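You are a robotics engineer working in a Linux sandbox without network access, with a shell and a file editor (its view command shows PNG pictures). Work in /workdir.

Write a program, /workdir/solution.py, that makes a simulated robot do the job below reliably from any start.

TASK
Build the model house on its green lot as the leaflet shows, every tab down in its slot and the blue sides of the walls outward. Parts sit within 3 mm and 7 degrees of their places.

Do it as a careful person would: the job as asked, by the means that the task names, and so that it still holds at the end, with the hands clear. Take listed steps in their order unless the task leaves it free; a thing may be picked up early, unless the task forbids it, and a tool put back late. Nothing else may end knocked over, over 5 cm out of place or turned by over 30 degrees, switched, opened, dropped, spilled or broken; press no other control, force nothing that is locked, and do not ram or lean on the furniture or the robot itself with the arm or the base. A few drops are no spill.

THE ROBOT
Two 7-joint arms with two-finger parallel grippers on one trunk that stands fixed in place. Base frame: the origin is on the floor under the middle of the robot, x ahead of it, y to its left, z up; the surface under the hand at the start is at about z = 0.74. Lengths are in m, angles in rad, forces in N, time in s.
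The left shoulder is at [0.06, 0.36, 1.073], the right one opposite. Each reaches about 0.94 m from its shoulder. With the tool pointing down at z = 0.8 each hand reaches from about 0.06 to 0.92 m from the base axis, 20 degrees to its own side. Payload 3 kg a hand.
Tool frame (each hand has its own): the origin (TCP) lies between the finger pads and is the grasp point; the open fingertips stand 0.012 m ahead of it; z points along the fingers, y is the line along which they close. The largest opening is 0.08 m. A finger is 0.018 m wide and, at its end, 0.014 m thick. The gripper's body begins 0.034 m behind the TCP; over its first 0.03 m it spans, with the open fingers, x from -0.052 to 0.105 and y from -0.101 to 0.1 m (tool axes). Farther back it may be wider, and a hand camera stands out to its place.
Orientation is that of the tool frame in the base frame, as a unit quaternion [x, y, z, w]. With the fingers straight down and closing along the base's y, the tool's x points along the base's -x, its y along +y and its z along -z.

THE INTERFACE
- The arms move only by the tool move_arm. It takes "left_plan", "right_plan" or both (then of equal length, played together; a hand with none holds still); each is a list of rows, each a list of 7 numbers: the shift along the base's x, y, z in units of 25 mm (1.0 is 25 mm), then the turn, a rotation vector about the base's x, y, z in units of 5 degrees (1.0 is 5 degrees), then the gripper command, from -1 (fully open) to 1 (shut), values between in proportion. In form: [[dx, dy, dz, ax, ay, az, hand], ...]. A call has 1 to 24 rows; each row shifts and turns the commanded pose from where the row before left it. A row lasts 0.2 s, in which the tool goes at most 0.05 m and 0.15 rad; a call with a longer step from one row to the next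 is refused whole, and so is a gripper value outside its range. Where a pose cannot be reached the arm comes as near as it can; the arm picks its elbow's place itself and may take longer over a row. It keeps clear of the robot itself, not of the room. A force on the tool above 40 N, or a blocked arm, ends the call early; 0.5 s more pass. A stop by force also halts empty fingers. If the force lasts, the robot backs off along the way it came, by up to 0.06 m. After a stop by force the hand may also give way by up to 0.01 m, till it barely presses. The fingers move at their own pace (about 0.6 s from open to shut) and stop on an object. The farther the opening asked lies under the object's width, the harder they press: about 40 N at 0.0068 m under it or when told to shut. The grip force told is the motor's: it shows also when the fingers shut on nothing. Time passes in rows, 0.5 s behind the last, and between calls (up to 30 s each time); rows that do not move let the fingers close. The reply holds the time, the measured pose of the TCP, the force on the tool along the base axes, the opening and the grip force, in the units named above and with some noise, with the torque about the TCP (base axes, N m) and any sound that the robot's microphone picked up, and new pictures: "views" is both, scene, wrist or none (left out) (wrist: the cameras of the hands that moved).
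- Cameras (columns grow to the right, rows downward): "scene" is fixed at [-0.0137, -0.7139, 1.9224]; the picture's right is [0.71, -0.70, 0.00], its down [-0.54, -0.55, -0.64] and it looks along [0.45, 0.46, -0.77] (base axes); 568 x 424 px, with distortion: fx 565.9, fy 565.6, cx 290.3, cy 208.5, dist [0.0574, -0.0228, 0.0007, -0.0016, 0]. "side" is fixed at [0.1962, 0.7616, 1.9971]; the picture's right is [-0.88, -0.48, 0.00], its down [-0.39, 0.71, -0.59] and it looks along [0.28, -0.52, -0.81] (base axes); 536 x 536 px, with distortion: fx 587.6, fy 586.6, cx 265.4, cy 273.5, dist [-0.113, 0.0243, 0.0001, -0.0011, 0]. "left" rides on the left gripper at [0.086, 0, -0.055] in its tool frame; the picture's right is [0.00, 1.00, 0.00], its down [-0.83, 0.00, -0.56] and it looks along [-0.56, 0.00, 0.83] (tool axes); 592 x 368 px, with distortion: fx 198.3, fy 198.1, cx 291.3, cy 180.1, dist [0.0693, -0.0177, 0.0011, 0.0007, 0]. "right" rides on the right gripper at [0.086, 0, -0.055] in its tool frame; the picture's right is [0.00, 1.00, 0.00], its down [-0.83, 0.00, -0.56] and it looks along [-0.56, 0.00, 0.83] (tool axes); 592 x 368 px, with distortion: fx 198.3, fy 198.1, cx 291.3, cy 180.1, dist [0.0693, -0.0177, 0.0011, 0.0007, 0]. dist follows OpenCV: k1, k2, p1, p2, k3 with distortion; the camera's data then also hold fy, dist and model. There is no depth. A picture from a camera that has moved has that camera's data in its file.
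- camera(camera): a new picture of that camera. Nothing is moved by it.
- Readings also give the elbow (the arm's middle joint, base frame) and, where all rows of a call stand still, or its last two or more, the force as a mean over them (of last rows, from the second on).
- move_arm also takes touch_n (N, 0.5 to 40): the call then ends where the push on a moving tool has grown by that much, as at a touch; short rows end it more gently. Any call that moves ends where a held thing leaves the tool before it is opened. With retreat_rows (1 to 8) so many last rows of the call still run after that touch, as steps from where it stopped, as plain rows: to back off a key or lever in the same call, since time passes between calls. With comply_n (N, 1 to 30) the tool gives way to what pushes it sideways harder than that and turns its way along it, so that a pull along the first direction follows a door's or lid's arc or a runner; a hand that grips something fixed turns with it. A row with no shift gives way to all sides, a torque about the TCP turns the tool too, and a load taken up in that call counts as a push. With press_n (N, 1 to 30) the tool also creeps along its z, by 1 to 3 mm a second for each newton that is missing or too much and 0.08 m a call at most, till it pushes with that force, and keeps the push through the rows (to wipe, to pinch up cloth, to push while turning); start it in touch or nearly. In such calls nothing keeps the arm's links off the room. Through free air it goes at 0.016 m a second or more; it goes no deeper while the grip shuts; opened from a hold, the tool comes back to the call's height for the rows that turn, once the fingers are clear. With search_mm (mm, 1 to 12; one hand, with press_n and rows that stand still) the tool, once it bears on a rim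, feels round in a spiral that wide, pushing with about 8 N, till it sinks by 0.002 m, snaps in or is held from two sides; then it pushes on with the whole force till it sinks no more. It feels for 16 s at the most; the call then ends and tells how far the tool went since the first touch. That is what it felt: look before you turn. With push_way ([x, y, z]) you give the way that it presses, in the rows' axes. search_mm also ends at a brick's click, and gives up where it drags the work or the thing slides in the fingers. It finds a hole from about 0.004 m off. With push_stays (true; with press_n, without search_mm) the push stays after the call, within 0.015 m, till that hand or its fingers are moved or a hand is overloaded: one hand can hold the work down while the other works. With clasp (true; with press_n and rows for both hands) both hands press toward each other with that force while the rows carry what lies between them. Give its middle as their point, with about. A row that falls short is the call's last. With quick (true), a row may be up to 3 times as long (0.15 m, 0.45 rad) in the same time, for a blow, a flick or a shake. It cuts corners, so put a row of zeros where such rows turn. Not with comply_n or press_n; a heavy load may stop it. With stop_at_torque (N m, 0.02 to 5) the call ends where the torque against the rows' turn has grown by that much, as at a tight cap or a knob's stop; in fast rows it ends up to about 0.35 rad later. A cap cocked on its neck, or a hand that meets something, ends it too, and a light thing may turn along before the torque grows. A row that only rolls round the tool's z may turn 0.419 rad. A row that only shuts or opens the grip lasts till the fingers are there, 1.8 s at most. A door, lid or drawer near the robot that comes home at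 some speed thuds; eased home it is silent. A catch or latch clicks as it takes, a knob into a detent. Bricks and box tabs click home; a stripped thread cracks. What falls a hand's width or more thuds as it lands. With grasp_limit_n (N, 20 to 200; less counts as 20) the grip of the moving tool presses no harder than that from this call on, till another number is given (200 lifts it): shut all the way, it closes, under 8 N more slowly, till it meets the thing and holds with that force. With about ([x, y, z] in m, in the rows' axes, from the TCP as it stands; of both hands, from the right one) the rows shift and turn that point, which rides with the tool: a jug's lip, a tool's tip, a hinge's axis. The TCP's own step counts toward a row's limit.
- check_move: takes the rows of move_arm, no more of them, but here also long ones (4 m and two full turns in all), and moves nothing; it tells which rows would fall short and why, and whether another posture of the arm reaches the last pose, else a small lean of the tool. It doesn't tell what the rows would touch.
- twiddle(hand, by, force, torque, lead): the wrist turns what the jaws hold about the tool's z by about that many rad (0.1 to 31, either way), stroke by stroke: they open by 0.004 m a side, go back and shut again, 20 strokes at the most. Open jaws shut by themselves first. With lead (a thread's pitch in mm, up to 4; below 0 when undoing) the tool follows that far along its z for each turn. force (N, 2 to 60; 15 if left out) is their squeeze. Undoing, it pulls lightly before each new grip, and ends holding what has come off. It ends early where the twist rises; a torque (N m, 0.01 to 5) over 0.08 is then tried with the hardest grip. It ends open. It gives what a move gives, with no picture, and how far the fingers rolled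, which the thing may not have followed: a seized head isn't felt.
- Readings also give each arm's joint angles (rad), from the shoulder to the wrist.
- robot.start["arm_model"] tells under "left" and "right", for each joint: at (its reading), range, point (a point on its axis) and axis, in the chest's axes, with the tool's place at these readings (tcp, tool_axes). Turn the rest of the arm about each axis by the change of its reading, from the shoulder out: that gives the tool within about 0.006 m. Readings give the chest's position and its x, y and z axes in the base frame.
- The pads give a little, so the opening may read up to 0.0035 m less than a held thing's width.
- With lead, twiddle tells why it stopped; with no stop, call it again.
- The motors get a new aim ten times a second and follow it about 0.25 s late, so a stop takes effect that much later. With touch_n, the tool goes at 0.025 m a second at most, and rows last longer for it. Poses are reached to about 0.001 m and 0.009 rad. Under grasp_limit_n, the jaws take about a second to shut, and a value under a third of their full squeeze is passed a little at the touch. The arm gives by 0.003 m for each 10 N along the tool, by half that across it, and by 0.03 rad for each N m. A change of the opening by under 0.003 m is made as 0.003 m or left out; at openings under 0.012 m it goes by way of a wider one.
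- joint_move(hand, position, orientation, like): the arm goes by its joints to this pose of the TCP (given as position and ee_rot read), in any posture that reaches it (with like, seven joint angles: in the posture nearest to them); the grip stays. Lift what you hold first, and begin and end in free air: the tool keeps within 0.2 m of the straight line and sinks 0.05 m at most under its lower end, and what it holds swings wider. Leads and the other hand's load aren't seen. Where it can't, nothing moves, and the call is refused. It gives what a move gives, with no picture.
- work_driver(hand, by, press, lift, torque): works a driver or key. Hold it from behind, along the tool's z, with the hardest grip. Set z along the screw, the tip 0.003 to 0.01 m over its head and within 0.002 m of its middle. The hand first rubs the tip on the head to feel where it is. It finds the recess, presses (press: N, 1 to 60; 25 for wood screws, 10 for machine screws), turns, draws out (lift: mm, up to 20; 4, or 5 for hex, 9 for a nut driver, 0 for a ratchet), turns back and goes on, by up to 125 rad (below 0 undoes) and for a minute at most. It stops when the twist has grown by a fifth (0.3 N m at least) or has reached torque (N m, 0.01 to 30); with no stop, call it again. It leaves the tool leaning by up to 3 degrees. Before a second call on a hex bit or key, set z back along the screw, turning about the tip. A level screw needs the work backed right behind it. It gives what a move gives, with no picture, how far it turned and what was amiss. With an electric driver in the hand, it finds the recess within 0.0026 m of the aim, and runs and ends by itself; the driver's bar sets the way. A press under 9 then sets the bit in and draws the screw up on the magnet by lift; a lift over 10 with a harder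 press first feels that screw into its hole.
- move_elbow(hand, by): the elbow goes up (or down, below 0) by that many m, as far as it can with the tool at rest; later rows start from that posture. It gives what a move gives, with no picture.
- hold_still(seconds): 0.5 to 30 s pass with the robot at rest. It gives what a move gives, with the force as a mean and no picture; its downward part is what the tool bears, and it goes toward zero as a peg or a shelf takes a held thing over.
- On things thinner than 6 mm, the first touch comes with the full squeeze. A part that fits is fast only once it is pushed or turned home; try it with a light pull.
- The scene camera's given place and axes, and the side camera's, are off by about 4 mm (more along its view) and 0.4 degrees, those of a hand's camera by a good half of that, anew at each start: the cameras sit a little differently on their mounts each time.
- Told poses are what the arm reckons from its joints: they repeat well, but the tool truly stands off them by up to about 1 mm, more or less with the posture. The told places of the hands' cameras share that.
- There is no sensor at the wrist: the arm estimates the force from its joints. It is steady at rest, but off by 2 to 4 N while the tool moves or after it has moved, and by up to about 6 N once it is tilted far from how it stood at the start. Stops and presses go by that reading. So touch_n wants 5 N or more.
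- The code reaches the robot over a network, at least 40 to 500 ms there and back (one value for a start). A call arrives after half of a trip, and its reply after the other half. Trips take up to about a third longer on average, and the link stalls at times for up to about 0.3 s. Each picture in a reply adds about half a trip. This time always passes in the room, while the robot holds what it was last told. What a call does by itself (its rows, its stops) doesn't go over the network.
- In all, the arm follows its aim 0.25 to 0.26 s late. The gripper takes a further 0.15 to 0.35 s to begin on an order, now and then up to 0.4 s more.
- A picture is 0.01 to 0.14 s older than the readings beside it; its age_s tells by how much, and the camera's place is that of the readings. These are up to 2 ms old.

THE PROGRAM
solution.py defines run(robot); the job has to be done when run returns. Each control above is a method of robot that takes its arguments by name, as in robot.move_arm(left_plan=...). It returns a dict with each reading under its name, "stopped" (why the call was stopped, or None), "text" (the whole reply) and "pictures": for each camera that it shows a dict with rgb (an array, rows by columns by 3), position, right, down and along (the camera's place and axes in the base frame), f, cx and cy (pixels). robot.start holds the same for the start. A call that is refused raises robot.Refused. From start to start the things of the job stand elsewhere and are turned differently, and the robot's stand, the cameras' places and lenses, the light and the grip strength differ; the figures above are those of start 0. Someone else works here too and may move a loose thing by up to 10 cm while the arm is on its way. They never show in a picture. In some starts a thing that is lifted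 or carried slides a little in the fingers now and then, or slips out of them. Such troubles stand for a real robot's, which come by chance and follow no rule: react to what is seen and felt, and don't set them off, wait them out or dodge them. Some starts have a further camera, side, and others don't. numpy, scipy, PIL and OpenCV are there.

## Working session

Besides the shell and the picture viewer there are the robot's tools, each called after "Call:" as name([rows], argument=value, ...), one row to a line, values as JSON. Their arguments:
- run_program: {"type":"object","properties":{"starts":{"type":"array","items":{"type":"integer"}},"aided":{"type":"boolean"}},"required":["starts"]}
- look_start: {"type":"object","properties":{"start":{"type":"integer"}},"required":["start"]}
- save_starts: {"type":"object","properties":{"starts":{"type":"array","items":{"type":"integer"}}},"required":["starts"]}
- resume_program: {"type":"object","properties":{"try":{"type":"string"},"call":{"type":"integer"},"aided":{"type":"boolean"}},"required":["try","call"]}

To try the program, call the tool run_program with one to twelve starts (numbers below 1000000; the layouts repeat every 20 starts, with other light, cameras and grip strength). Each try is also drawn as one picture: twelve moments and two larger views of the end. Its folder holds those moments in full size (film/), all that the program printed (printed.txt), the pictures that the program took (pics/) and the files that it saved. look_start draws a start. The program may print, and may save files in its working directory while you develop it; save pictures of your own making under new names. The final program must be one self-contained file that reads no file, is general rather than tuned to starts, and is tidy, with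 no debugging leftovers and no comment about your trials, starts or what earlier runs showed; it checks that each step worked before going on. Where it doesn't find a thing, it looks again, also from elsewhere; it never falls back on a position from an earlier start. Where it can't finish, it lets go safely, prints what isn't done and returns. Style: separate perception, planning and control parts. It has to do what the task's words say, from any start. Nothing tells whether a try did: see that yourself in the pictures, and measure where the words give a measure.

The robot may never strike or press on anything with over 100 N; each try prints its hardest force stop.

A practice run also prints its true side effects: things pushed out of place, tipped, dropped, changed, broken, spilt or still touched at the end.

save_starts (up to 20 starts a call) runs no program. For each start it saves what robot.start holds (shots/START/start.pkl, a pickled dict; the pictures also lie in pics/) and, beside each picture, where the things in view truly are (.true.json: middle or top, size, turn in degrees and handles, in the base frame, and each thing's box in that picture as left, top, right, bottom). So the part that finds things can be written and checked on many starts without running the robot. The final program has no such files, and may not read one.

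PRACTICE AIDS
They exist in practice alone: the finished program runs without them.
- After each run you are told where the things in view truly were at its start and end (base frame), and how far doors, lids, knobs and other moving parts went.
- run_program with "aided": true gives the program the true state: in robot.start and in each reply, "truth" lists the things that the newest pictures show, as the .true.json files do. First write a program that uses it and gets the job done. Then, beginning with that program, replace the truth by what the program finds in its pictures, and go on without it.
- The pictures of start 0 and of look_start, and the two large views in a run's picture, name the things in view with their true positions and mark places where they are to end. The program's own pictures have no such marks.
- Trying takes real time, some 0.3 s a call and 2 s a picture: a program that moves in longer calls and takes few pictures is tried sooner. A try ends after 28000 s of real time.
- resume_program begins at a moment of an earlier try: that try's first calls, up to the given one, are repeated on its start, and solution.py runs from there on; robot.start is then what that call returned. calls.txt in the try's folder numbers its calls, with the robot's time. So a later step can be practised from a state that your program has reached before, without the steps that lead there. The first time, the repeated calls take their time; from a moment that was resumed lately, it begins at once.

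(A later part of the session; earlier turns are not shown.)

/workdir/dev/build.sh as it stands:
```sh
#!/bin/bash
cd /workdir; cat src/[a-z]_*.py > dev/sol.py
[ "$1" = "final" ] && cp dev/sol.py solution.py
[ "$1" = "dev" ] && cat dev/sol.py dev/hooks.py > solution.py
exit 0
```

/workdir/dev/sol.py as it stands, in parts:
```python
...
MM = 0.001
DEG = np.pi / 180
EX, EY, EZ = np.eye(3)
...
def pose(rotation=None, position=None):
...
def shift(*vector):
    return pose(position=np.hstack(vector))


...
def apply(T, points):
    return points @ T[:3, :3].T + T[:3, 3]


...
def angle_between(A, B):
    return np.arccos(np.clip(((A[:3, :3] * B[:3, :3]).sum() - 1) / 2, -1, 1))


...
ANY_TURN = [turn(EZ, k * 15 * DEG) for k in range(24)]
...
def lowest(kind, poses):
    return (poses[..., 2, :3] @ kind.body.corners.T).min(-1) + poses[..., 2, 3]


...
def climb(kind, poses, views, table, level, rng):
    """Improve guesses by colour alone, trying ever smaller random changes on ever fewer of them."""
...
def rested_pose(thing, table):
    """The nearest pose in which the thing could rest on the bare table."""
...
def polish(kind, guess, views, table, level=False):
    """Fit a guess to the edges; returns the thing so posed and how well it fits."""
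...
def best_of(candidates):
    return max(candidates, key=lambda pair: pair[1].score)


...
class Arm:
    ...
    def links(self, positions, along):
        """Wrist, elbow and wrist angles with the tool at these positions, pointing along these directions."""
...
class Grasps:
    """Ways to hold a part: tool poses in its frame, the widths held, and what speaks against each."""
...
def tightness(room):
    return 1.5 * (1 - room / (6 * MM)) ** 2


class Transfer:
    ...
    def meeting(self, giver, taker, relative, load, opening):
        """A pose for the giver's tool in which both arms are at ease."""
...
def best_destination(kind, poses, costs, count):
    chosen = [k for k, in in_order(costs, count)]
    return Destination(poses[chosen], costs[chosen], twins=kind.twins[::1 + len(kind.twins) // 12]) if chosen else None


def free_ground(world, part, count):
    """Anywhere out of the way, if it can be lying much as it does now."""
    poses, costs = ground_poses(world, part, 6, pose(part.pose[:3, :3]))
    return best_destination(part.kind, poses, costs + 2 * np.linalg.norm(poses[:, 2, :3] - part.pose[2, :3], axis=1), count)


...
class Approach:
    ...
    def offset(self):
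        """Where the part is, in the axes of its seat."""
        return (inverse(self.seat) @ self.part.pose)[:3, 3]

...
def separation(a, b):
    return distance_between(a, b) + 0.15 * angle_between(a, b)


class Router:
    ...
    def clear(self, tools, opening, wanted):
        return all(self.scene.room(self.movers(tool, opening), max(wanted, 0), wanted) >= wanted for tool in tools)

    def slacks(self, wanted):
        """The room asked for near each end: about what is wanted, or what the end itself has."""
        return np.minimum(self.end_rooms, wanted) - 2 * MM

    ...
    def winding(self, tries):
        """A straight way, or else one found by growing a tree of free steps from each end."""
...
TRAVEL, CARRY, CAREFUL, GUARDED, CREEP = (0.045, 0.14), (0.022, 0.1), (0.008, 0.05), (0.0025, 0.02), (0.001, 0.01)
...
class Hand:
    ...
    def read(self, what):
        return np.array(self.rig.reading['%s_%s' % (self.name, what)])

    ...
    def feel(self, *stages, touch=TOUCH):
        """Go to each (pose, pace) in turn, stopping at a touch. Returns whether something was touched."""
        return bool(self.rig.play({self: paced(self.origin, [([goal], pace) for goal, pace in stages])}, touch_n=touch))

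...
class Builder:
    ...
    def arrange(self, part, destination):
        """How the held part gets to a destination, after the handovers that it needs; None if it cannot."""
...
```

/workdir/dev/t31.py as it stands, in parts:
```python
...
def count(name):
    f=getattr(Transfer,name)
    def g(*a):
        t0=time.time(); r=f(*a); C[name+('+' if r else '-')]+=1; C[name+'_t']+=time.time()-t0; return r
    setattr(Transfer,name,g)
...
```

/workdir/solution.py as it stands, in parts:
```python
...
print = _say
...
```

```bash
cd /workdir; dev/build.sh final; python -m pyflakes solution.py 2>&1 | head; awk 'length>122{print FILENAME": "FNR": "length}' solution.py | head -30; grep -n "print(\|open(\|pickle\|debug\|TODO\|truth" solution.py; python -c "import solution; print('ok')"; cat src/e_control.py
```

```text
python3.13: No module named pyflakes
solution.py: 1061: 125
solution.py: 1297: 125
solution.py: 1431: 128
solution.py: 1441: 128
solution.py: 1552: 128
solution.py: 1633: 124
solution.py: 1748: 126
solution.py: 1777: 124
solution.py: 1892: 124
solution.py: 1906: 124
solution.py: 1957: 128
solution.py: 2087: 125
solution.py: 2088: 123
2502:                print('setback:', setback)
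2810:            print('stopped:', reason)
2812:    print('not done: ' + ', '.join(missing) if missing else 'the house is built')
ok


# =============================================================================================
# Control
# =============================================================================================

# Strides and swings per row of 0.2 s.
TRAVEL, CARRY, CAREFUL, GUARDED, CREEP = (0.045, 0.14), (0.022, 0.1), (0.008, 0.05), (0.0025, 0.02), (0.001, 0.01)
TOUCH = 7.0
ROWS_PER_CALL = 24


class Dropped(Setback):
    def __init__(self, part):
        super().__init__('the %s slipped out of the fingers' % part.kind.name)
        self.part = part


class Lost(Setback):
    def __init__(self, thing):
        super().__init__('the %s is not seen where it was' % thing.kind.name)
        self.thing = thing


def paced(start, legs):
    """One pose per row along legs of (poses, pace); the tool comes to rest at the end of each."""
    rows = []
    for poses, (stride, swing) in legs:
        path = [rows[-1] if rows else start, *poses]
        spans = [max(distance_between(a, b) / stride, angle_between(a, b) / swing, 1e-9) for a, b in zip(path, path[1:])]
        marks = np.r_[0, np.cumsum(spans)]
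        for mark in np.linspace(0, marks[-1], int(np.ceil(marks[-1])) + 1)[1:]:
            k = min(np.searchsorted(marks, mark), len(spans))
            rows.append(nudge(path[k - 1], difference(path[k], path[k - 1]) * (mark - marks[k - 1]) / spans[k - 1]))
        rows.append(path[-1])
    return rows


class Hand:
    """One arm and its gripper: moves them, and keeps track of what they hold."""

    def __init__(self, rig, name):
        self.rig, self.name, self.arm, self.eye = rig, name, Arm(name, rig.robot.start), Eye()
        self.opening, self.tries = WIDEST, 0
        self.aim = self.part = self.grasp = self.part_width = self.held_width = None

    def read(self, what):
        return np.array(self.rig.reading['%s_%s' % (self.name, what)])

    @property
    def tool(self):
        return pose(Rotation.from_quat(self.read('ee_rot')).as_matrix(), self.read('position'))

    @property
    def origin(self):
        """The pose from which the next rows count: the last aim, and a share of the error made in reaching it."""
        if self.aim is None or not self.is_at(self.aim, 6 * MM, 3 * DEG):
            return self.tool
        return nudge(self.aim, 0.4 * difference(self.tool, self.aim))

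    @property
    def width(self):
        return float(self.read('gripper_width'))

    @property
    def shape(self):
        return self.arm.shape(self.tool, self.width, self.read('joint angles'))

    @property
    def slouch(self):
        """How far the elbow has strayed from the top of its circle."""
        return np.linalg.norm(self.read('elbow') - self.arm.links(self.tool[:3, 3], self.tool[:3, 2]).elbow)

    def is_at(self, goal, distance, angle):
        return distance_between(self.tool, goal) < distance and angle_between(self.tool, goal) < angle

    def rows(self, poses):
        """The rows that lead from the first of these poses through the others."""
        steps = [difference(b, a) / np.repeat([25 * MM, 5 * DEG], 3) for a, b in zip(poses, poses[1:])]
        return [[*step.tolist(), 1 - float(self.opening) / 0.04] for step in steps]

    def track_load(self):
        """Carry the held part's pose along, and notice when it is gone."""
        if self.part:
            self.part.pose = self.tool @ inverse(self.grasp)
            slipped = '(%s hand): the held thing left' % self.name in (self.rig.reading['stopped'] or '')
            if slipped or self.width < 0.45 * self.held_width:
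                part, self.part = self.part, None
                raise Dropped(part)

    def follow(self, legs, pace):
        """Go through free air, and check that the hand got there."""
        if not legs:
            return
        goal = legs[-1][-1]
        stopped = self.rig.play({self: paced(self.origin, [(leg, pace) for leg in legs])})
        if not stopped and not self.is_at(goal, 3 * MM, 2 * DEG) and self.is_at(goal, 12 * MM, 5 * DEG):
            self.aim = None
            stopped = self.rig.play({self: paced(self.tool, [([goal], CAREFUL)])})
        if stopped or not self.is_at(goal, 5 * MM, 3 * DEG):
            self.arm.balk(goal)
            raise Setback('the %s hand did not get where it was sent' % self.name)

    def feel(self, *stages, touch=TOUCH):
        """Go to each (pose, pace) in turn, stopping at a touch. Returns whether something was touched."""
        return bool(self.rig.play({self: paced(self.origin, [([goal], pace) for goal, pace in stages])}, touch_n=touch))

    def ease(self):
        """Stop pushing against whatever holds the tool back."""
        if self.aim is not None and not self.is_at(self.aim, 1.2 * MM, 2 * DEG):
            self.rig.play({self: [self.tool] * 2})

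    def grope(self, way, force, breadth):
        """Push along a way while feeling round for the hole."""
        self.rig.play({self: [self.origin] * 2}, press_n=force, search_mm=breadth / MM, push_way=way.tolist())
        self.aim = None

    def raise_elbow(self):
        if self.slouch > 0.07:
            self.rig.call('move_elbow', hand=self.name, by=0.2)

    def unwind(self):
        """Take up the plain posture again, if the joints have wandered from it; the hand must be in free air."""
        tool = self.tool
        plain = self.arm.plain_posture(tool)
        if self.slouch > 0.07 or abs(self.read('joint angles')[0] - plain[0]) > 0.9:
            self.rig.call('joint_move', hand=self.name, position=tool[:3, 3].tolist(),
                          orientation=Rotation.from_matrix(tool[:3, :3]).as_quat().tolist(), like=plain.tolist())

    def set_opening(self, opening):
        if abs(opening - self.opening) > 2 * MM:
            self.opening = opening
            self.rig.play({self: [self.origin]})

    def take(self, part, grasp, width):
        """Close on a part, and check by the opening that it is between the fingers."""
        self.set_opening(0)
        if not max(width - 5 * MM, 1 * MM) < self.width < width + 4 * MM:
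            raise Setback('the fingers did not close on the ' + part.kind.name)
        self.part, self.grasp, self.part_width, self.held_width, self.tries = part, grasp, width, self.width, 0

    def let_go(self, opening):
        """Open, and draw back along the fingers."""
        self.part = None
        self.set_opening(opening)
        self.rig.play({self: paced(self.origin, [([backed(self.tool, 12 * MM)], (0.005, 0.05)),
                                                 ([backed(self.tool, BACK_OFF)], CARRY)])})


class Rig:
    """The robot: its two hands and its latest readings."""

    def __init__(self, robot):
        self.robot, self.reading = robot, robot.start
        self.hands = [Hand(self, name) for name in ('left', 'right')]

    def other(self, hand):
        return self.hands[hand is self.hands[0]]

    def holder(self, part):
        return next((hand for hand in self.hands if hand.part is part), None)

    def hand_of(self, arm):
        return next(hand for hand in self.hands if hand.arm is arm)

    def call(self, control, **arguments):
        try:
            self.reading = getattr(self.robot, control)(**arguments)
        except self.robot.Refused as refusal:
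            raise Setback(refusal) from None
        for hand in self.hands:
            hand.track_load()

    def play(self, paths, **guards):
        """Play one pose per row for each hand given. Returns why the robot stopped early, or None."""
        count = max(map(len, paths.values()))
        paths = {hand: [hand.origin, *path, *path[-1:] * (count - len(path))] for hand, path in paths.items()}
        for hand in paths:
            hand.aim = None
        for first in range(0, count, ROWS_PER_CALL):
            pieces = {hand: path[first:first + ROWS_PER_CALL + 1] for hand, path in paths.items()}
            if not all(hand.is_at(piece[0], 12 * MM, 5 * DEG) for hand, piece in pieces.items()):
                return 'fell short'
            self.call('move_arm', **{hand.name + '_plan': hand.rows(piece) for hand, piece in pieces.items()}, **guards)
            if self.reading['stopped']:
                return self.reading['stopped']
        for hand, path in paths.items():
            hand.aim = path[-1]
        return None

    def move_both(self, goals):
        """Both empty hands at once, on straight lines high above the table."""
        if self.play({hand: paced(hand.origin, [(hand.arm.sweep(hand.tool, goal), TRAVEL)])
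                      for hand, goal in zip(self.hands, goals)}):
            raise Setback('the hands were stopped on their way')

    def picture(self, hand, world):
        picture = self.robot.camera(camera=hand.name)['pictures'][hand.name]
        robot_parts = fingers(hand.tool, hand.width) + self.other(hand).shape
        return View(hand.eye, picture, robot_parts, world.known(), world.table)
```

```bash
cd /workdir; awk 'length>120{print FILENAME":"FNR":"$0}' src/*.py
```

```text
src/b_kit.py:248:    grips=[((0, y, 41), EX, 42) for y in (0, -5, 5)] + [((0, 0, 21), EX, 38), ((0, 0, 3), EX, 40), ((0, 0, 18.5), EZ, 53)]
src/c_perception.py:524:    rested = min((nearest_rest(kind, rest, thing.pose) for rest in kind.rests), key=lambda at: angle_between(at, thing.pose))
src/c_perception.py:536:    if not level and angle_between(rested.pose, thing.pose) < 14 * DEG and abs(rested.middle - thing.middle)[2] < 6 * MM:
src/c_perception.py:565:    """Whether a fit needs no further search: it is clear, and has beaten a rival unless the thing rests as things do."""
src/c_perception.py:566:    return fit.good and fit.edges > 0.65 and (rivalled or angle_between(rested_pose(thing, table), thing.pose) < 2 * DEG)
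src/c_perception.py:605:        best = best_of(polish(kind, guess, views, table, level) for guess in climb(kind, poses, views, table, level, rng))
src/c_perception.py:656:        """Search the views for the thing; take over the best pose if it fits well, and `margin` times better than before.
src/c_perception.py:755:        """Fit a held part, which can only have slid and turned between the pads or, if round, rolled. Returns the fit."""
src/c_perception.py:760:                         for x, z, angle in rng.normal(size=(900, 3)) * rng.choice([[2, 2, 2], [5, 5, 6], [8, 8, 25]], 900)])
src/d_planning.py:94:        """How awkward these tool poses are for the arm, more so near those it balked at; infinite where it cannot take them."""
src/d_planning.py:104:                  + 2 * np.exp(-np.maximum(links.bend, 0) / 0.22) + 0.5 * links.twist ** 2 + 0.2 * roll ** 2 + 1.5 * roll ** 12)
src/d_planning.py:115:        tools = np.array([nudge(tool, np.r_[0, 0, height - tool[2, 3], lean * DEG * hinge]) for lean in (0, 10, 20, 30)])
src/d_planning.py:137:        return np.concatenate([self.HAND_BALLS @ tools[:, :3, :3].transpose(0, 2, 1) + tools[:, None, :3, 3], forearm], 1)
src/d_planning.py:215:        return Grasps(self.poses, self.widths, self.costs + sum(1.5 * likeness(self.poses, grasp, 12 * MM) for grasp in failed))
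src/d_planning.py:296:        self.scenes = {arm: Obstacles(world.known(part), world.table, other.parked) for arm, other in zip(arms, arms[::-1])}
src/d_planning.py:411:        """Where the giver holds the part out, and how the other hand takes it: to place it, or in a relay to pass it back."""
src/d_planning.py:440:                                              release=release, cost=costs[n] + tightness(room) + sequel.cost + meeting.cost)
src/d_planning.py:500:        """Tool poses behind the part, upright and low ones first, from which shut fingers can push it by this stroke."""
src/d_planning.py:555:        lying = np.array(ANY_TURN[::3]) @ shift(-apply(rest, kind.body.middle) * (1, 1, 0) - lowest(kind, rest) * EZ) @ rest
src/d_planning.py:569:    return best_destination(part.kind, poses, costs + 2 * np.linalg.norm(poses[:, 2, :3] - part.pose[2, :3], axis=1), count)
src/d_planning.py:620:    costs = np.array([arm.strain(tools) + arm.strain(shift(0.02 * EZ) @ tools) / 2 + 15 * (1 + tools[:, 2, 2]) for arm in arms])
src/d_planning.py:660:        return separation(*self.ends) < 0.08 and self.winding(0) or next(filter(None, routes), None) or self.winding(600)
src/d_planning.py:679:                    if self.clear(sum(out, []), opening, slacks[0]) and self.clear(sum(down, []), new_opening, slacks[1]):
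src/d_planning.py:736:    for azimuth, elevation, aside in itertools.product(np.arange(0, 360, 15) * DEG, np.array([24, 36, 48, 60, 74]) * DEG,
src/d_planning.py:750:    costs = (arm.strain(tools) + askew + 2 * (ranges / distance - 1) + (np.arcsin(-lines[:, 2]) / DEG - elevation) ** 2 / 900
src/d_planning.py:751:             + np.linalg.norm(tools[:, :3, 3] - start[:3, 3], axis=1) + 0.1 * (3 - (tools * start)[:, :3, :3].sum((1, 2))))
src/d_planning.py:760:                yield SimpleNamespace(arm=arm, tool=tools[k], cost=costs[k] + 5 * screens.hidden(points, eyes[k]).mean())
src/e_control.py:30:        spans = [max(distance_between(a, b) / stride, angle_between(a, b) / swing, 1e-9) for a, b in zip(path, path[1:])]
src/f_job.py:401:        place = destination and self.arrange(part, destination) or self.arrange(part, free_ground(self.world, part, 400))
src/f_job.py:461:        if hand.feel(*[(stop, GUARDED) for stop in stops], (poised, CREEP)) and approach.offset[2] > kind.entry + 3 * MM:
```

```bash
cd /workdir; cat src/c_perception.py | sed -n 1,420p
```

```text
# =============================================================================================
# Perception
# =============================================================================================

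# A colour is told relative to the table's: the logarithm of its brightness, and of its red and
# its blue over its green. Each paint is a mixture of (share, three means, three spreads).
PAINT_COLOURS = {
    TABLE: [(0.7, 0.0, 0.0, 0.0, 0.12, 0.012, 0.015), (0.3, -0.25, 0.005, -0.005, 0.22, 0.02, 0.025)],
    WHITE: [(0.42, 0.25, 0.03, -0.065, 0.18, 0.015, 0.02), (0.45, -0.25, 0.035, -0.075, 0.32, 0.025, 0.035),
            (0.13, -1.0, 0.05, -0.12, 0.3, 0.035, 0.035)],
    BLUE: [(0.68, -0.7, -0.23, 0.07, 0.32, 0.05, 0.038), (0.22, -0.95, -0.1, 0.02, 0.35, 0.07, 0.06),
           (0.1, -1.35, -0.27, 0.0, 0.25, 0.05, 0.06)],
    GLASS: [(0.6, -1.3, -0.26, -0.04, 0.3, 0.08, 0.09), (0.4, -1.1, 0.0, -0.05, 0.4, 0.1, 0.09)],
    RED: [(0.5, -0.55, 0.65, -0.06, 0.35, 0.22, 0.05), (0.25, -0.7, 0.35, -0.12, 0.5, 0.17, 0.08),
          (0.25, -1.3, 0.78, -0.22, 0.4, 0.1, 0.09)],
    WOOD: [(0.52, -0.05, 0.16, -0.29, 0.18, 0.025, 0.045), (0.36, -0.6, 0.17, -0.31, 0.35, 0.035, 0.055),
           (0.12, -1.3, 0.23, -0.42, 0.3, 0.04, 0.06)],
    FLOOR: [(0.55, -0.3, 0.28, -0.37, 0.28, 0.04, 0.055), (0.45, -1.15, 0.23, -0.3, 0.35, 0.045, 0.07)],
    LAWN: [(0.8, -0.42, -0.25, -0.56, 0.16, 0.025, 0.04), (0.2, -0.8, -0.22, -0.53, 0.3, 0.05, 0.08)],
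    SOIL: [(1.0, -1.35, 0.2, -0.16, 0.25, 0.07, 0.09)],
    SLOT: [(0.6, -1.35, 0.05, -0.34, 0.5, 0.2, 0.2), (0.4, -1.7, 0.11, -0.08, 0.5, 0.07, 0.08)],
    SLATE: [(0.7, -0.6, -0.01, 0.025, 0.18, 0.015, 0.018), (0.3, -1.1, 0.02, -0.03, 0.28, 0.05, 0.08)],
    PINK: [(1.0, -0.15, 0.39, 0.11, 0.24, 0.035, 0.03)],
    LEAF: [(0.7, -0.9, -0.27, -0.43, 0.25, 0.05, 0.07), (0.3, -1.45, -0.27, -0.43, 0.22, 0.06, 0.11)],
    BARK: [(1.0, -0.9, 0.2, -0.21, 0.3, 0.06, 0.07)],
    PAPER: [(0.7, 0.25, 0.04, -0.09, 0.2, 0.025, 0.04), (0.3, -0.3, 0.0, -0.15, 0.45, 0.12, 0.2)],
    BRICK: [(0.35, -1.1, -0.01, 0.02, 0.26, 0.02, 0.02), (0.35, -1.2, 0.03, -0.14, 0.22, 0.11, 0.07),
            (0.3, -1.6, -0.14, -0.2, 0.3, 0.09, 0.16)],
}
DARK_FLOOR = 8.0
# Colours are quantised on a scale that is finest near grey.
COLOUR_SCALE = np.array([2.0, 0.08, 0.08], np.float32)
COLOUR_LOW = np.array([-0.95, -2.8, -3.1], np.float32)
COLOUR_STEP = np.array([0.03, 0.1, 0.1], np.float32)
COLOUR_BINS = (46, 62, 55)


def colour_odds():
    """For every paint, the log-likelihood of every quantised colour."""
    axes = [scale * np.sinh(low + step * (np.arange(bins) + 0.5))
            for scale, low, step, bins in zip(COLOUR_SCALE, COLOUR_LOW, COLOUR_STEP, COLOUR_BINS)]
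    odds = np.zeros((len(PAINT_COLOURS) + 1, np.prod(COLOUR_BINS)), np.float32)
    for paint, mixture in PAINT_COLOURS.items():
        density = 0
        for share, *numbers in mixture:
            bells = [np.exp(-0.5 * ((axis - mean) / spread) ** 2) / (2.507 * spread)
                     for axis, mean, spread in zip(axes, numbers[:3], numbers[3:])]
            density = density + share * np.einsum('i,j,k->ijk', *bells).ravel()
        odds[paint] = np.log(density + 0.3)
    odds[ANYTHING] = 1.0
    return odds


def typical_tone(mixture):
    _, light, red, blue = mixture[0][:4]
    return np.exp(light - (red + blue) / 3 + np.array([red, 0, blue]))


COLOUR_ODDS = colour_odds()
PAINT_TONES = np.array([np.ones(3)] + [typical_tone(PAINT_COLOURS[paint]) for paint in sorted(PAINT_COLOURS)])


def colour_of(logs):
    return np.stack([logs.mean(-1), logs[..., 0] - logs[..., 1], logs[..., 2] - logs[..., 1]], -1)


class Canvas:
    """What a pinhole camera would see of the known things: the paint and 1 / depth of each pixel."""
    NEAREST = 0.015

    def __init__(self, lens, paint, nearness):
        self.lens, self.paint, self.nearness = lens, paint, nearness

    def copy(self):
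        return Canvas(self.lens, self.paint.copy(), self.nearness.copy())

    def draw(self, things, camera):
        for thing in things:
            relative = inverse(camera) @ thing.pose
            eye = inverse(relative)[:3, 3]
            for lift, patches in ((1.0, thing.kind.faces), (1.0001, thing.kind.decals)):
                for patch in patches:
                    distance = (patch.points[0] - eye) @ patch.normal
                    if distance < -1e-5:
                        plane = relative[:3, :3] @ patch.normal * (lift / distance)
                        self.fill(apply(relative, patch.points), plane, patch.paint)
        return self

    def cropped(self, points):
        """The part of a polygon that lies in front of the camera."""
        depths, kept = points[:, 2] - self.NEAREST, []
        if depths.min() >= 0:
            return points
        for k in range(len(points)):
            if depths[k - 1] * depths[k] < 0:
                kept.append(points[k] + (points[k - 1] - points[k]) * depths[k] / (depths[k] - depths[k - 1]))
            if depths[k] >= 0:
                kept.append(points[k])
        return np.array(kept)

    def fill(self, points, plane, paint):
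        if points[:, 2].max() < self.NEAREST:
            return
        points = self.cropped(points)
        nearest, farthest = points[:, 2].min(), points[:, 2].max()
        focal, centre = self.lens
        pixels = points[:, :2] / points[:, 2:] * focal + centre
        x0, y0 = np.maximum(pixels.min(0), 0).astype(int)
        x1, y1 = np.minimum(pixels.max(0) + 2, self.paint.shape[::-1]).astype(int)
        if x1 <= x0 or y1 <= y0:
            return
        mask = np.zeros((y1 - y0, x1 - x0), np.uint8)
        cv2.fillConvexPoly(mask, np.round((pixels - (x0, y0)) * 16).astype(np.int32), 1, shift=4)
        nearness = ((np.arange(x0, x1) - centre[0]) * (plane[0] / focal) + plane[2]
                    + (np.arange(y0, y1)[:, None] - centre[1]) * (plane[1] / focal))
        nearness = np.clip(nearness, 1 / farthest, 1.0001 / nearest)
        front = (mask > 0) & (nearness > self.nearness[y0:y1, x0:x1])
        self.nearness[y0:y1, x0:x1][front] = nearness[front]
        self.paint[y0:y1, x0:x1][front] = paint


class Table:
    """The table top: its height and the corners of the part known to be there."""

    def __init__(self):
        self.height, self.low, self.high = 0.74, np.array([0.35, -0.55]), np.array([1.1, 0.55])

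    def grid(self, low, high, cell):
        xs, ys = [np.arange(low[k], high[k], cell) for k in (0, 1)]
        return np.stack(np.meshgrid(xs, ys, [self.height], indexing='ij'), -1)[:, :, 0].astype(np.float32)

    def inset(self, point):
        """How far a point lies inside the edges."""
        return np.minimum(point[:2] - self.low, self.high - point[:2]).min()

    def find_edges(self, views):
        """Its near and side edges are the innermost steps in brightness that run all the way along."""
        xs, steps = self.brightness_steps(views, (0.2, -0.45), (0.4, 0.45), 0)
        self.low[0] = xs[steps > 0.08].max(initial=0.28)
        ys, steps = self.brightness_steps(views, (0.45, -0.95), (1.05, 0.95), 1)
        for corner, side in ((self.low, -1), (self.high, 1)):
            corner[1] = side * np.abs(ys[(side * ys > 0.45) & (steps > 0.08)]).min(initial=0.75)

    def brightness_steps(self, views, low, high, axis):
        """Places along one axis, and the typical change in brightness at each."""
        grid, steps = np.moveaxis(self.grid(low, high, 5 * MM), axis, 1), []
        for view in views:
            local = apply(inverse(view.camera), grid)
            index = view.index(view.pixels(local))
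            light = np.where(view.blind.take(index) | (local[..., 2] < 0.05), np.nan, view.rgb[..., 1].take(index))
            steps.append(np.abs(np.log((light[:, 2:] + DARK_FLOOR) / (light[:, :-2] + DARK_FLOOR))))
        return grid[0, 1:-1, axis], np.ma.median(np.ma.masked_invalid(np.vstack(steps)), 0).filled(0)


class Eye:
    """What has been learnt about one hand's camera: its true place on the mount, and its colour cast."""

    def __init__(self):
        self.mount = np.eye(4)
        self.table_colour = None


class View:
    """One picture of a hand's camera, undistorted, with its colours told relative to the table's."""

    def __init__(self, eye, picture, robot_parts, things, table):
        self.eye, self.slack, self.table = eye, np.eye(4), table
        axes = np.array([picture['right'], picture['down'], picture['along']]).T
        self.told = pose(Rotation.from_matrix(axes).as_matrix(), picture['position'])
        self.focal, self.centre = picture['f'], np.array([picture['cx'], picture['cy']]) - 0.5
        self.size = np.array(picture['rgb'].shape[1::-1])
        lenses = [np.array([[self.focal, 0, self.centre[0]], [0, focal_y, self.centre[1]], [0, 0, 1]])
                  for focal_y in (picture.get('fy', self.focal), self.focal)]
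        maps = cv2.initUndistortRectifyMap(lenses[0], np.array(picture.get('dist', [0.0] * 5), float), None,
                                           lenses[1], tuple(self.size), cv2.CV_32FC1)
        rgb = cv2.remap(np.ascontiguousarray(picture['rgb']), *maps, cv2.INTER_CUBIC)
        self.blind = self.blind_spots(maps, robot_parts)
        self.rgb = cv2.GaussianBlur(rgb, (0, 0), 0.6)
        logs = np.log(self.rgb.astype(np.float32) + DARK_FLOOR)
        self.table_colour = self.balance(logs, things)
        colours = colour_of(logs - self.table_colour.astype(np.float32))
        bins = ((np.arcsinh(colours / COLOUR_SCALE) - COLOUR_LOW) / COLOUR_STEP).astype(np.int32)
        self.code = np.ravel_multi_index(np.moveaxis(bins, -1, 0), COLOUR_BINS, mode='clip').astype(np.int32)
        self.backdrop = self.inland = self.odds = self.ceiling = None

    @property
    def camera(self):
        return self.told @ self.eye.mount @ self.slack

    def blank(self):
        shape = self.size[::-1]
        return Canvas((self.focal, self.centre), np.zeros(shape, np.uint8), np.full(shape, 0.1, np.float32))

    def blind_spots(self, maps, robot_parts):
        """Pixels that show the robot itself or lie outside the picture."""
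        hidden = self.blank().draw(robot_parts, self.camera).nearness > 0.1
        hidden |= (maps[0] < 0) | (maps[0] > self.size[0] - 1) | (maps[1] < 0) | (maps[1] > 0.92 * self.size[1])
        hidden[[0, -1]] = hidden[:, [0, -1]] = True
        return cv2.dilate(hidden.astype(np.uint8), np.ones((7, 7), np.uint8)) > 0

    def bare_table(self):
        canvas, camera = self.blank(), self.camera.astype(np.float32)
        across, down = [((np.arange(n) - c) / self.focal).astype(np.float32) for n, c in zip(self.size, self.centre)]
        rays = [row[0] * across + row[1] * down[:, None] + row[2] for row in camera[:3]]
        nearness = np.maximum(rays[2] / np.float32(self.table.height - camera[2, 3]), 0.1)
        canvas.paint[:] = TABLE
        for k in (0, 1):
            reach = camera[k, 3] + rays[k] / nearness
            canvas.paint[(reach < self.table.low[k]) | (reach > self.table.high[k])] = ANYTHING
        canvas.nearness[:] = nearness
        return canvas

    def balance(self, logs, things):
        """The table's colour in this picture: the commonest grey where the table ought to be."""
        logs = logs[::3, ::3][((self.bare_table().draw(things, self.camera).paint == TABLE) & ~self.blind)[::3, ::3]]
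        colours, known = colour_of(logs), self.eye.table_colour
        if len(logs) < 300:
            return np.full(3, 4.9) if known is None else known
        cast = np.median(colours[:, 1:], 0) if known is None else colour_of(known)[1:]
        for tolerance in (0.04, 0.03, 0.02):
            grey = (np.abs(colours[:, 1:] - cast) < tolerance).all(1) & (colours[:, 0] > 4.1)
            if grey.sum() < 300:
                return np.median(logs, 0) if known is None else known
            if known is None:
                cast = np.median(colours[grey, 1:], 0)
        tint = np.array([cast[0], 0, cast[1]])
        self.eye.table_colour = np.percentile(colours[grey, 0], 65) + tint - tint.mean()
        return self.eye.table_colour

    def expect(self, things, aloft=False):
        """Take these things as known, so that only what they don't explain counts as evidence.

        What shows against the unknown room counts for nothing, except when a thing held aloft is sought.
        """
        self.backdrop = self.bare_table().draw([thing for thing in things if thing.pose is not None], self.camera)
        self.backdrop.nearness[self.blind] = 1000
        self.backdrop.paint[self.backdrop.paint == PAPER] = ANYTHING
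        nearby = [grow(self.backdrop.paint, np.ones((5, 5), np.uint8)) for grow in (cv2.dilate, cv2.erode)]
        self.inland = nearby[0] == nearby[1]
        self.ceiling = np.where(self.backdrop.paint == ANYTHING, np.float32(2 * aloft), np.float32(3))
        self.odds = np.max([COLOUR_ODDS[paint, self.code] - doubt
                            for paint, doubt in zip([self.backdrop.paint, *nearby], (0, 0.7, 0.7))], 0)

    def pixels(self, local):
        """Pixel places of points in the camera's frame."""
        return local[..., :2] * (self.focal / np.maximum(local[..., 2:], 1e-3)) + self.centre

    def index(self, pixels):
        """Flat indices of pixel places; what falls outside lands on the blind border."""
        columns = np.clip(pixels[..., 0] + 0.5, 0, self.size[0] - 1).astype(np.int32)
        return np.clip(pixels[..., 1] + 0.5, 0, self.size[1] - 1).astype(np.int32) * self.size[0] + columns

    def evidence(self, local, paints):
        """How much better these paints explain the picture at these points, and which are in sight."""
        index = self.index(self.pixels(local))
        in_sight = (local[..., 2] > 0.02) & (self.backdrop.nearness.take(index) * (local[..., 2] - 2 * MM) < 1)
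        gain = COLOUR_ODDS.take(paints * COLOUR_ODDS.shape[1] + self.code.take(index)) - self.odds.take(index)
        return np.clip(gain, -3, self.ceiling.take(index)) * in_sight, in_sight


def colour_scores(kind, poses, views, samples):
    """For each pose: the evidence summed over the pixels the thing would cover, and their number."""
    skin = kind.skin
    points, normals, paints = skin.point[:samples], skin.normal[:samples], skin.paint[:samples]
    scores, covered = np.zeros((2, len(poses)))
    for view in views:
        relative = (inverse(view.camera) @ poses).astype(np.float32)
        axes, origins = relative[:, :3, :3], relative[:, None, :3, 3]
        local = points @ axes.transpose(0, 2, 1) + origins
        eyes = -(origins @ axes)[:, 0]
        facing = eyes @ normals.T - (points * normals).sum(1)
        seen = skin.seen[((eyes - kind.body.middle) @ SIGHT_LINES.T).argmax(1), :samples]
        gain, in_sight = view.evidence(local, paints)
        area = np.maximum(facing, 0) * (seen & in_sight) / np.maximum(local[..., 2], 0.02) ** 3
        area *= view.focal ** 2 * skin.area / len(points)
        scores += (gain * area).sum(1)
        covered += area.sum(1)
    return scores, covered


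def match_edges(view, thing, canvas, reach):
    """Look across each edge of the thing that is in sight for the edge in the picture, up to `reach` px off."""
    edge, relative = thing.kind.outline, inverse(view.camera) @ thing.pose
    to_eye = inverse(relative)[:3, 3] - edge.point
    contour = (to_eye * edge.beyond).sum(1) <= 0
    local = apply(relative, edge.point)
    live = np.flatnonzero(((to_eye * edge.normal).sum(1) > 0) & (contour | ~edge.rounded) & (local[:, 2] > 0.02))
    local = local[live]
    pixels = view.pixels(local)
    stroke = view.pixels(local + edge.tangent[live] @ relative[:3, :3].T * edge.length[live, None]) - pixels
    outward = unit(stroke[:, ::-1] * (-1, 1))
    inner, outer = view.index(pixels - 1.0 * outward), view.index(pixels + 2.0 * outward)
    nearness = np.maximum(canvas.nearness.take(inner), canvas.nearness.take(outer))
    clear = (nearness * (local[:, 2] - 6 * MM) < 1) & (canvas.paint.take(inner) == edge.paint[live])
    live, local, pixels, outward, outer = live[clear], local[clear], pixels[clear], outward[clear], outer[clear]
    if not len(live):
        return None
    offsets = np.arange(-reach - 1, reach + 1.01, 0.5)
    places = (pixels[:, None] + offsets[:, None] * outward[:, None]).astype(np.float32)
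    profile = cv2.remap(view.rgb, places, None, cv2.INTER_LINEAR) * np.exp(-view.table_colour)
    slope = profile[:, 3:] + profile[:, 2:-1] - profile[:, 1:-2] - profile[:, :-3]
    offsets = (offsets[3:] + offsets[:-3]) / 2
    contrast = PAINT_TONES[canvas.paint.take(outer)] - PAINT_TONES[edge.paint[live]]
    strength = np.maximum((slope * unit(contrast)[:, None]).sum(2), 0.6 * np.linalg.norm(slope, axis=2))
    before, peak, after = strength[:, :-2], strength[:, 1:-1], strength[:, 2:]
    merit = np.where((peak >= before) & (peak > after), np.sqrt(peak), 0) * np.exp(-0.7 * (offsets[1:-1] / reach) ** 2)
    best = np.arange(len(live)), merit.argmax(1)
    miss = offsets[1:-1][best[1]] + 0.25 * (before - after)[best] / np.minimum((before + after - 2 * peak)[best], -1e-6)
    push = np.c_[outward, -(outward * local[:, :2]).sum(1) / local[:, 2]] * (view.focal / local[:, 2:])
    return SimpleNamespace(
        point=apply(view.camera, local), push=push @ view.camera[:3, :3].T, miss=np.clip(miss, -reach, reach),
        sure=np.clip(peak[best] / (0.11 * np.sqrt(profile.mean((1, 2)) + 0.05)) - 0.3, 0, 1) * (merit[best] > 0),
        blur=np.hypot(0.7, 0.5 * MM * view.focal / local[:, 2]),
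        weight=np.linalg.norm(stroke[clear], axis=1) * np.where(contour[live], 1, 0.5)
        * np.where(contrast.any(1), 1, 0.4))


class Freedom:
    """A small unknown motion in a given frame, and how far it is expected to go (mm, degrees)."""

    def __init__(self, frame, shifts, turns):
        self.frame, self.step = frame, np.zeros(6)
        self.spread = np.r_[np.broadcast_to(shifts, 3) * MM, np.broadcast_to(turns, 3) * DEG]

    @property
    def motion(self):
        return shift(self.step[:3]) @ turn(self.step[3:])

    def moved(self, T):
        return self.frame @ self.motion @ inverse(self.frame) @ T


def leverage(frame, edges):
    """How each matched edge moves in the picture with a small motion in this frame."""
    return np.c_[edges.push @ frame[:3, :3], np.cross(edges.point - frame[:3, 3], edges.push) @ frame[:3, :3]]


def adjust(fits, views, reaches=(4, 3, 2, 2), slacks=None, mounts=None):
    """Fit things to the edges in the views, whose backdrops must leave them out.

    fits, slacks and mounts give a Freedom for each thing, view and eye that may move.
    """
    slacks, mounts = slacks or {}, mounts or {}
    freedoms = [*fits.values(), *slacks.values(), *mounts.values()]
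    columns = {id(freedom): slice(6 * k, 6 * k + 6) for k, freedom in enumerate(freedoms)}
    stiffness = np.concatenate([freedom.spread for freedom in freedoms]) ** -2.0
    starts = {thing: thing.pose for thing in fits}
    starts.update({view: view.slack for view in slacks})
    starts.update({eye: eye.mount for eye in mounts})
    for reach in reaches:
        rows, misses, weights = [np.zeros((0, len(stiffness)))], [[]], [[]]
        for view in views:
            canvas = view.backdrop.copy().draw(fits, view.camera)
            for thing, freedom in fits.items():
                edges = match_edges(view, thing, canvas, reach)
                if edges is None:
                    continue
                row = np.zeros((len(edges.miss), len(stiffness)))
                row[:, columns[id(freedom)]] = leverage(freedom.frame @ freedom.motion, edges)
                for wobble in (slacks.get(view), mounts.get(view.eye)):
                    if wobble:
                        row[:, columns[id(wobble)]] = -leverage(view.camera, edges)
                rows.append(row)
                misses.append(edges.miss)
                weights.append(0.05 * edges.sure * edges.weight / edges.blur ** 4)
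        rows, misses, weights = np.vstack(rows), np.concatenate(misses), np.concatenate(weights)
        steps, change = np.concatenate([freedom.step for freedom in freedoms]), np.zeros(len(stiffness))
        for tolerance in (0.6 * reach, 0.4 * reach, 0.25 * reach):
            weighted = rows.T * (weights / (1 + ((misses - rows @ change) / tolerance) ** 2))
            change = np.linalg.solve(weighted @ rows + np.diag(stiffness), weighted @ misses - stiffness * steps)
        for freedom in freedoms:
            freedom.step = freedom.step + change[columns[id(freedom)]]
        for thing, freedom in fits.items():
            thing.pose = freedom.moved(starts[thing])
        for view, freedom in slacks.items():
            view.slack = starts[view] @ freedom.motion
        for eye, freedom in mounts.items():
            eye.mount = starts[eye] @ freedom.motion


def judge(thing, views):
    """How well the thing at its pose explains the views, whose backdrops must leave it out."""
    (score,), (covered,) = colour_scores(thing.kind, thing.pose[None], views, None)
    length = found = 0
    for view in views:
        edges = match_edges(view, thing, view.backdrop.copy().draw([thing], view.camera), 2)
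        if edges is not None:
            length += (edges.weight / edges.blur).sum()
            found += (edges.weight / edges.blur) @ (edges.sure * np.exp(-0.5 * (edges.miss / edges.blur) ** 2))
    colour, edges = score / max(covered, 1), found / max(length, 1)
    return SimpleNamespace(score=max(score + 0.5 * covered, 0) * edges ** 2, covered=covered, colour=colour,
                           edges=edges, plausible=edges > 0.35 and colour > 1.2,
                           good=edges > 0.57 and colour > (0.1 if edges > 0.72 else 0.5) and covered > 100)


class Relief:
    """The height of the known things over the table, seen from straight above."""
    CELL, ABOVE = 3 * MM, 60.0

    def __init__(self, things, table):
        self.table, self.corner = table, np.array([0.1, 1.0])
        camera = shift(self.corner, table.height + self.ABOVE) @ turn(EX, np.pi)
        canvas = Canvas((self.ABOVE / self.CELL, np.zeros(2)), np.zeros((670, 400), np.uint8),
                        np.full((670, 400), 1 / self.ABOVE))
        self.heights = camera[2, 3] - 1 / canvas.draw(things, camera).nearness

    def at(self, points):
        cells = ((points[..., :2] - self.corner) * (1, -1) / self.CELL + 0.5).astype(int)
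        return self.heights[np.clip(cells[..., 1], 0, 669), np.clip(cells[..., 0], 0, 399)]

    def rest(self, kind, poses):
        """The poses lowered or raised until they touch."""
        points = kind.body.wire[::len(kind.body.wire) // 100 + 1] @ poses[:, :3, :3].transpose(0, 2, 1)
        points += poses[:, None, :3, 3]
        poses = poses.copy()
        poses[:, 2, 3] += (self.at(points) - points[..., 2]).max(1)
        return poses
```

```bash
cd /workdir; cp dev/sol.py /tmp/before.py
cat > /tmp/wrap.py <<'EOF'
import re
def rep(f,a,b):
    p='src/'+f; s=open(p).read(); assert s.count(a)==1,(f,a,s.count(a)); open(p,'w').write(s.replace(a,b))
rep('b_kit.py',"""for y in (0, -5, 5)] + [((0, 0, 21), EX, 38), ((0, 0, 3), EX, 40), ((0, 0, 18.5), EZ, 53)]""","""for y in (0, -5, 5)]
    + [((0, 0, 21), EX, 38), ((0, 0, 3), EX, 40), ((0, 0, 18.5), EZ, 53)]""")
rep('c_perception.py',"""for rest in kind.rests), key=lambda at: angle_between(at, thing.pose))""","""for rest in kind.rests),
                 key=lambda at: angle_between(at, thing.pose))""")
rep('c_perception.py',"""    if not level and angle_between(rested.pose, thing.pose) < 14 * DEG and abs(rested.middle - thing.middle)[2] < 6 * MM:""","""    if (not level and angle_between(rested.pose, thing.pose) < 14 * DEG
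            and abs(rested.middle - thing.middle)[2] < 6 * MM):""")
rep('c_perception.py','''"""Whether a fit needs no further search: it is clear, and has beaten a rival unless the thing rests as things do."""''','''"""Whether a fit needs no further search: it is clear, and has beaten a rival or rests as things do."""''')
rep('c_perception.py',"""    return fit.good and fit.edges > 0.65 and (rivalled or angle_between(rested_pose(thing, table), thing.pose) < 2 * DEG)""","""    return (fit.good and fit.edges > 0.65
            and (rivalled or angle_between(rested_pose(thing, table), thing.pose) < 2 * DEG))""")
rep('c_perception.py',"""        best = best_of(polish(kind, guess, views, table, level) for guess in climb(kind, poses, views, table, level, rng))""","""        best = best_of(polish(kind, guess, views, table, level)
                       for guess in climb(kind, poses, views, table, level, rng))""")
rep('c_perception.py','''"""Search the views for the thing; take over the best pose if it fits well, and `margin` times better than before.''','''"""Search the views for the thing; adopt the best pose if it fits well, and `margin` times better than before.''')
rep('c_perception.py','''"""Fit a held part, which can only have slid and turned between the pads or, if round, rolled. Returns the fit."""''','''"""Fit a held part, which can only have slid, turned or, if round, rolled between the pads. Returns the fit."""''')
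rep('c_perception.py',"""for x, z, angle in rng.normal(size=(900, 3)) * rng.choice([[2, 2, 2], [5, 5, 6], [8, 8, 25]], 900)])""","""for x, z, angle in rng.normal(size=(900, 3))
                         * rng.choice([[2, 2, 2], [5, 5, 6], [8, 8, 25]], 900)])""")
rep('d_planning.py','''"""How awkward these tool poses are for the arm, more so near those it balked at; infinite where it cannot take them."""''','''"""How awkward these tool poses are for the arm, more so near those it balked at; infinite if out of reach."""''')
rep('d_planning.py',"""0.5 * links.twist ** 2 + 0.2 * roll ** 2 + 1.5 * roll ** 12)""","""0.5 * links.twist ** 2
                  + 0.2 * roll ** 2 + 1.5 * roll ** 12)""")
rep('d_planning.py',"""lean * DEG * hinge]) for lean in (0, 10, 20, 30)])""","""lean * DEG * hinge])
                          for lean in (0, 10, 20, 30)])""")
rep('d_planning.py',"""+ tools[:, None, :3, 3], forearm], 1)""","""+ tools[:, None, :3, 3],
                               forearm], 1)""")
rep('d_planning.py',"""        return Grasps(self.poses, self.widths, self.costs + sum(""","""        return Grasps(self.poses, self.widths,
                      self.costs + sum(""")
rep('d_planning.py',"""other.parked) for arm, other in zip(arms, arms[::-1])}""","""other.parked)
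                       for arm, other in zip(arms, arms[::-1])}""")
rep('d_planning.py','''"""Where the giver holds the part out, and how the other hand takes it: to place it, or in a relay to pass it back."""''','''"""Where the giver holds the part out and how the other takes it: to place it or, in a relay, pass it back."""''')
rep('d_planning.py',"""release=release, cost=costs[n] + tightness(room) + sequel.cost + meeting.cost)""","""release=release,
                                              cost=costs[n] + tightness(room) + sequel.cost + meeting.cost)""")
rep('d_planning.py','''"""Tool poses behind the part, upright and low ones first, from which shut fingers can push it by this stroke."""''','''"""Tool poses behind the part, upright and low ones first, from which shut fingers can push it this way."""''')
rep('d_planning.py',"""        lying = np.array(ANY_TURN[::3]) @ shift(-apply(rest, kind.body.middle) * (1, 1, 0) - lowest(kind, rest) * EZ) @ rest""","""        lying = (np.array(ANY_TURN[::3]) @ shift(-apply(rest, kind.body.middle) * (1, 1, 0) - lowest(kind, rest) * EZ)
                 @ rest)""")
rep('d_planning.py',"""    return best_destination(part.kind, poses, costs + 2 * np.linalg.norm(poses[:, 2, :3] - part.pose[2, :3], axis=1), count)""","""    return best_destination(part.kind, poses, costs + 2 * np.linalg.norm(poses[:, 2, :3] - part.pose[2, :3], axis=1),
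                            count)""")
rep('d_planning.py',"""15 * (1 + tools[:, 2, 2]) for arm in arms])""","""15 * (1 + tools[:, 2, 2])
                      for arm in arms])""")
rep('d_planning.py',"""        return separation(*self.ends) < 0.08 and self.winding(0) or next(filter(None, routes), None) or self.winding(600)""","""        return (separation(*self.ends) < 0.08 and self.winding(0) or next(filter(None, routes), None)
                or self.winding(600))""")
rep('d_planning.py',"""                    if self.clear(sum(out, []), opening, slacks[0]) and self.clear(sum(down, []), new_opening, slacks[1]):""","""                    if (self.clear(sum(out, []), opening, slacks[0])
                            and self.clear(sum(down, []), new_opening, slacks[1])):""")
rep('d_planning.py',"""itertools.product(np.arange(0, 360, 15) * DEG, np.array([24, 36, 48, 60, 74]) * DEG,""","""itertools.product(np.arange(0, 360, 15) * DEG,
                                                       np.array([24, 36, 48, 60, 74]) * DEG,""")
rep('d_planning.py',"""2 * (ranges / distance - 1) + (np.arcsin(-lines[:, 2]) / DEG - elevation) ** 2 / 900
             + np.linalg.norm(tools[:, :3, 3] - start[:3, 3], axis=1) + 0.1""","""2 * (ranges / distance - 1)
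             + (np.arcsin(-lines[:, 2]) / DEG - elevation) ** 2 / 900
             + np.linalg.norm(tools[:, :3, 3] - start[:3, 3], axis=1)
             + 0.1""")
rep('d_planning.py',"""tool=tools[k], cost=costs[k] + 5 * screens""","""tool=tools[k],
                                      cost=costs[k] + 5 * screens""")
rep('e_control.py',"""angle_between(a, b) / swing, 1e-9) for a, b in zip(path, path[1:])]""","""angle_between(a, b) / swing, 1e-9)
                 for a, b in zip(path, path[1:])]""")
rep('f_job.py',"""        place = destination and self.arrange(part, destination) or self.arrange(part, free_ground(self.world, part, 400))""","""        place = (destination and self.arrange(part, destination)
                 or self.arrange(part, free_ground(self.world, part, 400)))""")
rep('f_job.py',"""        if hand.feel(*[(stop, GUARDED) for stop in stops], (poised, CREEP)) and approach.offset[2] > kind.entry + 3 * MM:""","""        if (hand.feel(*[(stop, GUARDED) for stop in stops], (poised, CREEP))
                and approach.offset[2] > kind.entry + 3 * MM):""")
EOF
python /tmp/wrap.py; dev/build.sh final; awk 'length>120{print FILENAME":"FNR":"$0}' src/*.py
python - <<'EOF'
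import ast
def strip(p):
    t=ast.parse(open(p).read())
    for n in ast.walk(t):
        if isinstance(n,(ast.FunctionDef,ast.ClassDef,ast.Module)) and n.body and isinstance(n.body[0],ast.Expr) and isinstance(getattr(n.body[0],'value',None),ast.Constant):
            n.body[0].value.value=''
    return ast.dump(t)
print(strip('/tmp/before.py')==strip('/workdir/solution.py'))
# unused names
import re,collections
src=open('/workdir/solution.py').read()
t=ast.parse(src)
names=[n.name for n in ast.walk(t) if isinstance(n,(ast.FunctionDef,ast.ClassDef))]
for n in t.body:
    if isinstance(n,ast.Assign):
        for x in ast.walk(n.targets[0]):
            if isinstance(x,ast.Name): names.append(x.id)
    if isinstance(n,(ast.Import,ast.ImportFrom)):
        names+= [a.asname or a.name for a in n.names]
print([n for n in set(names) if len(re.findall(r'\b'+re.escape(n)+r'\b',src))<2])
EOF
```

```text
True
[]
```

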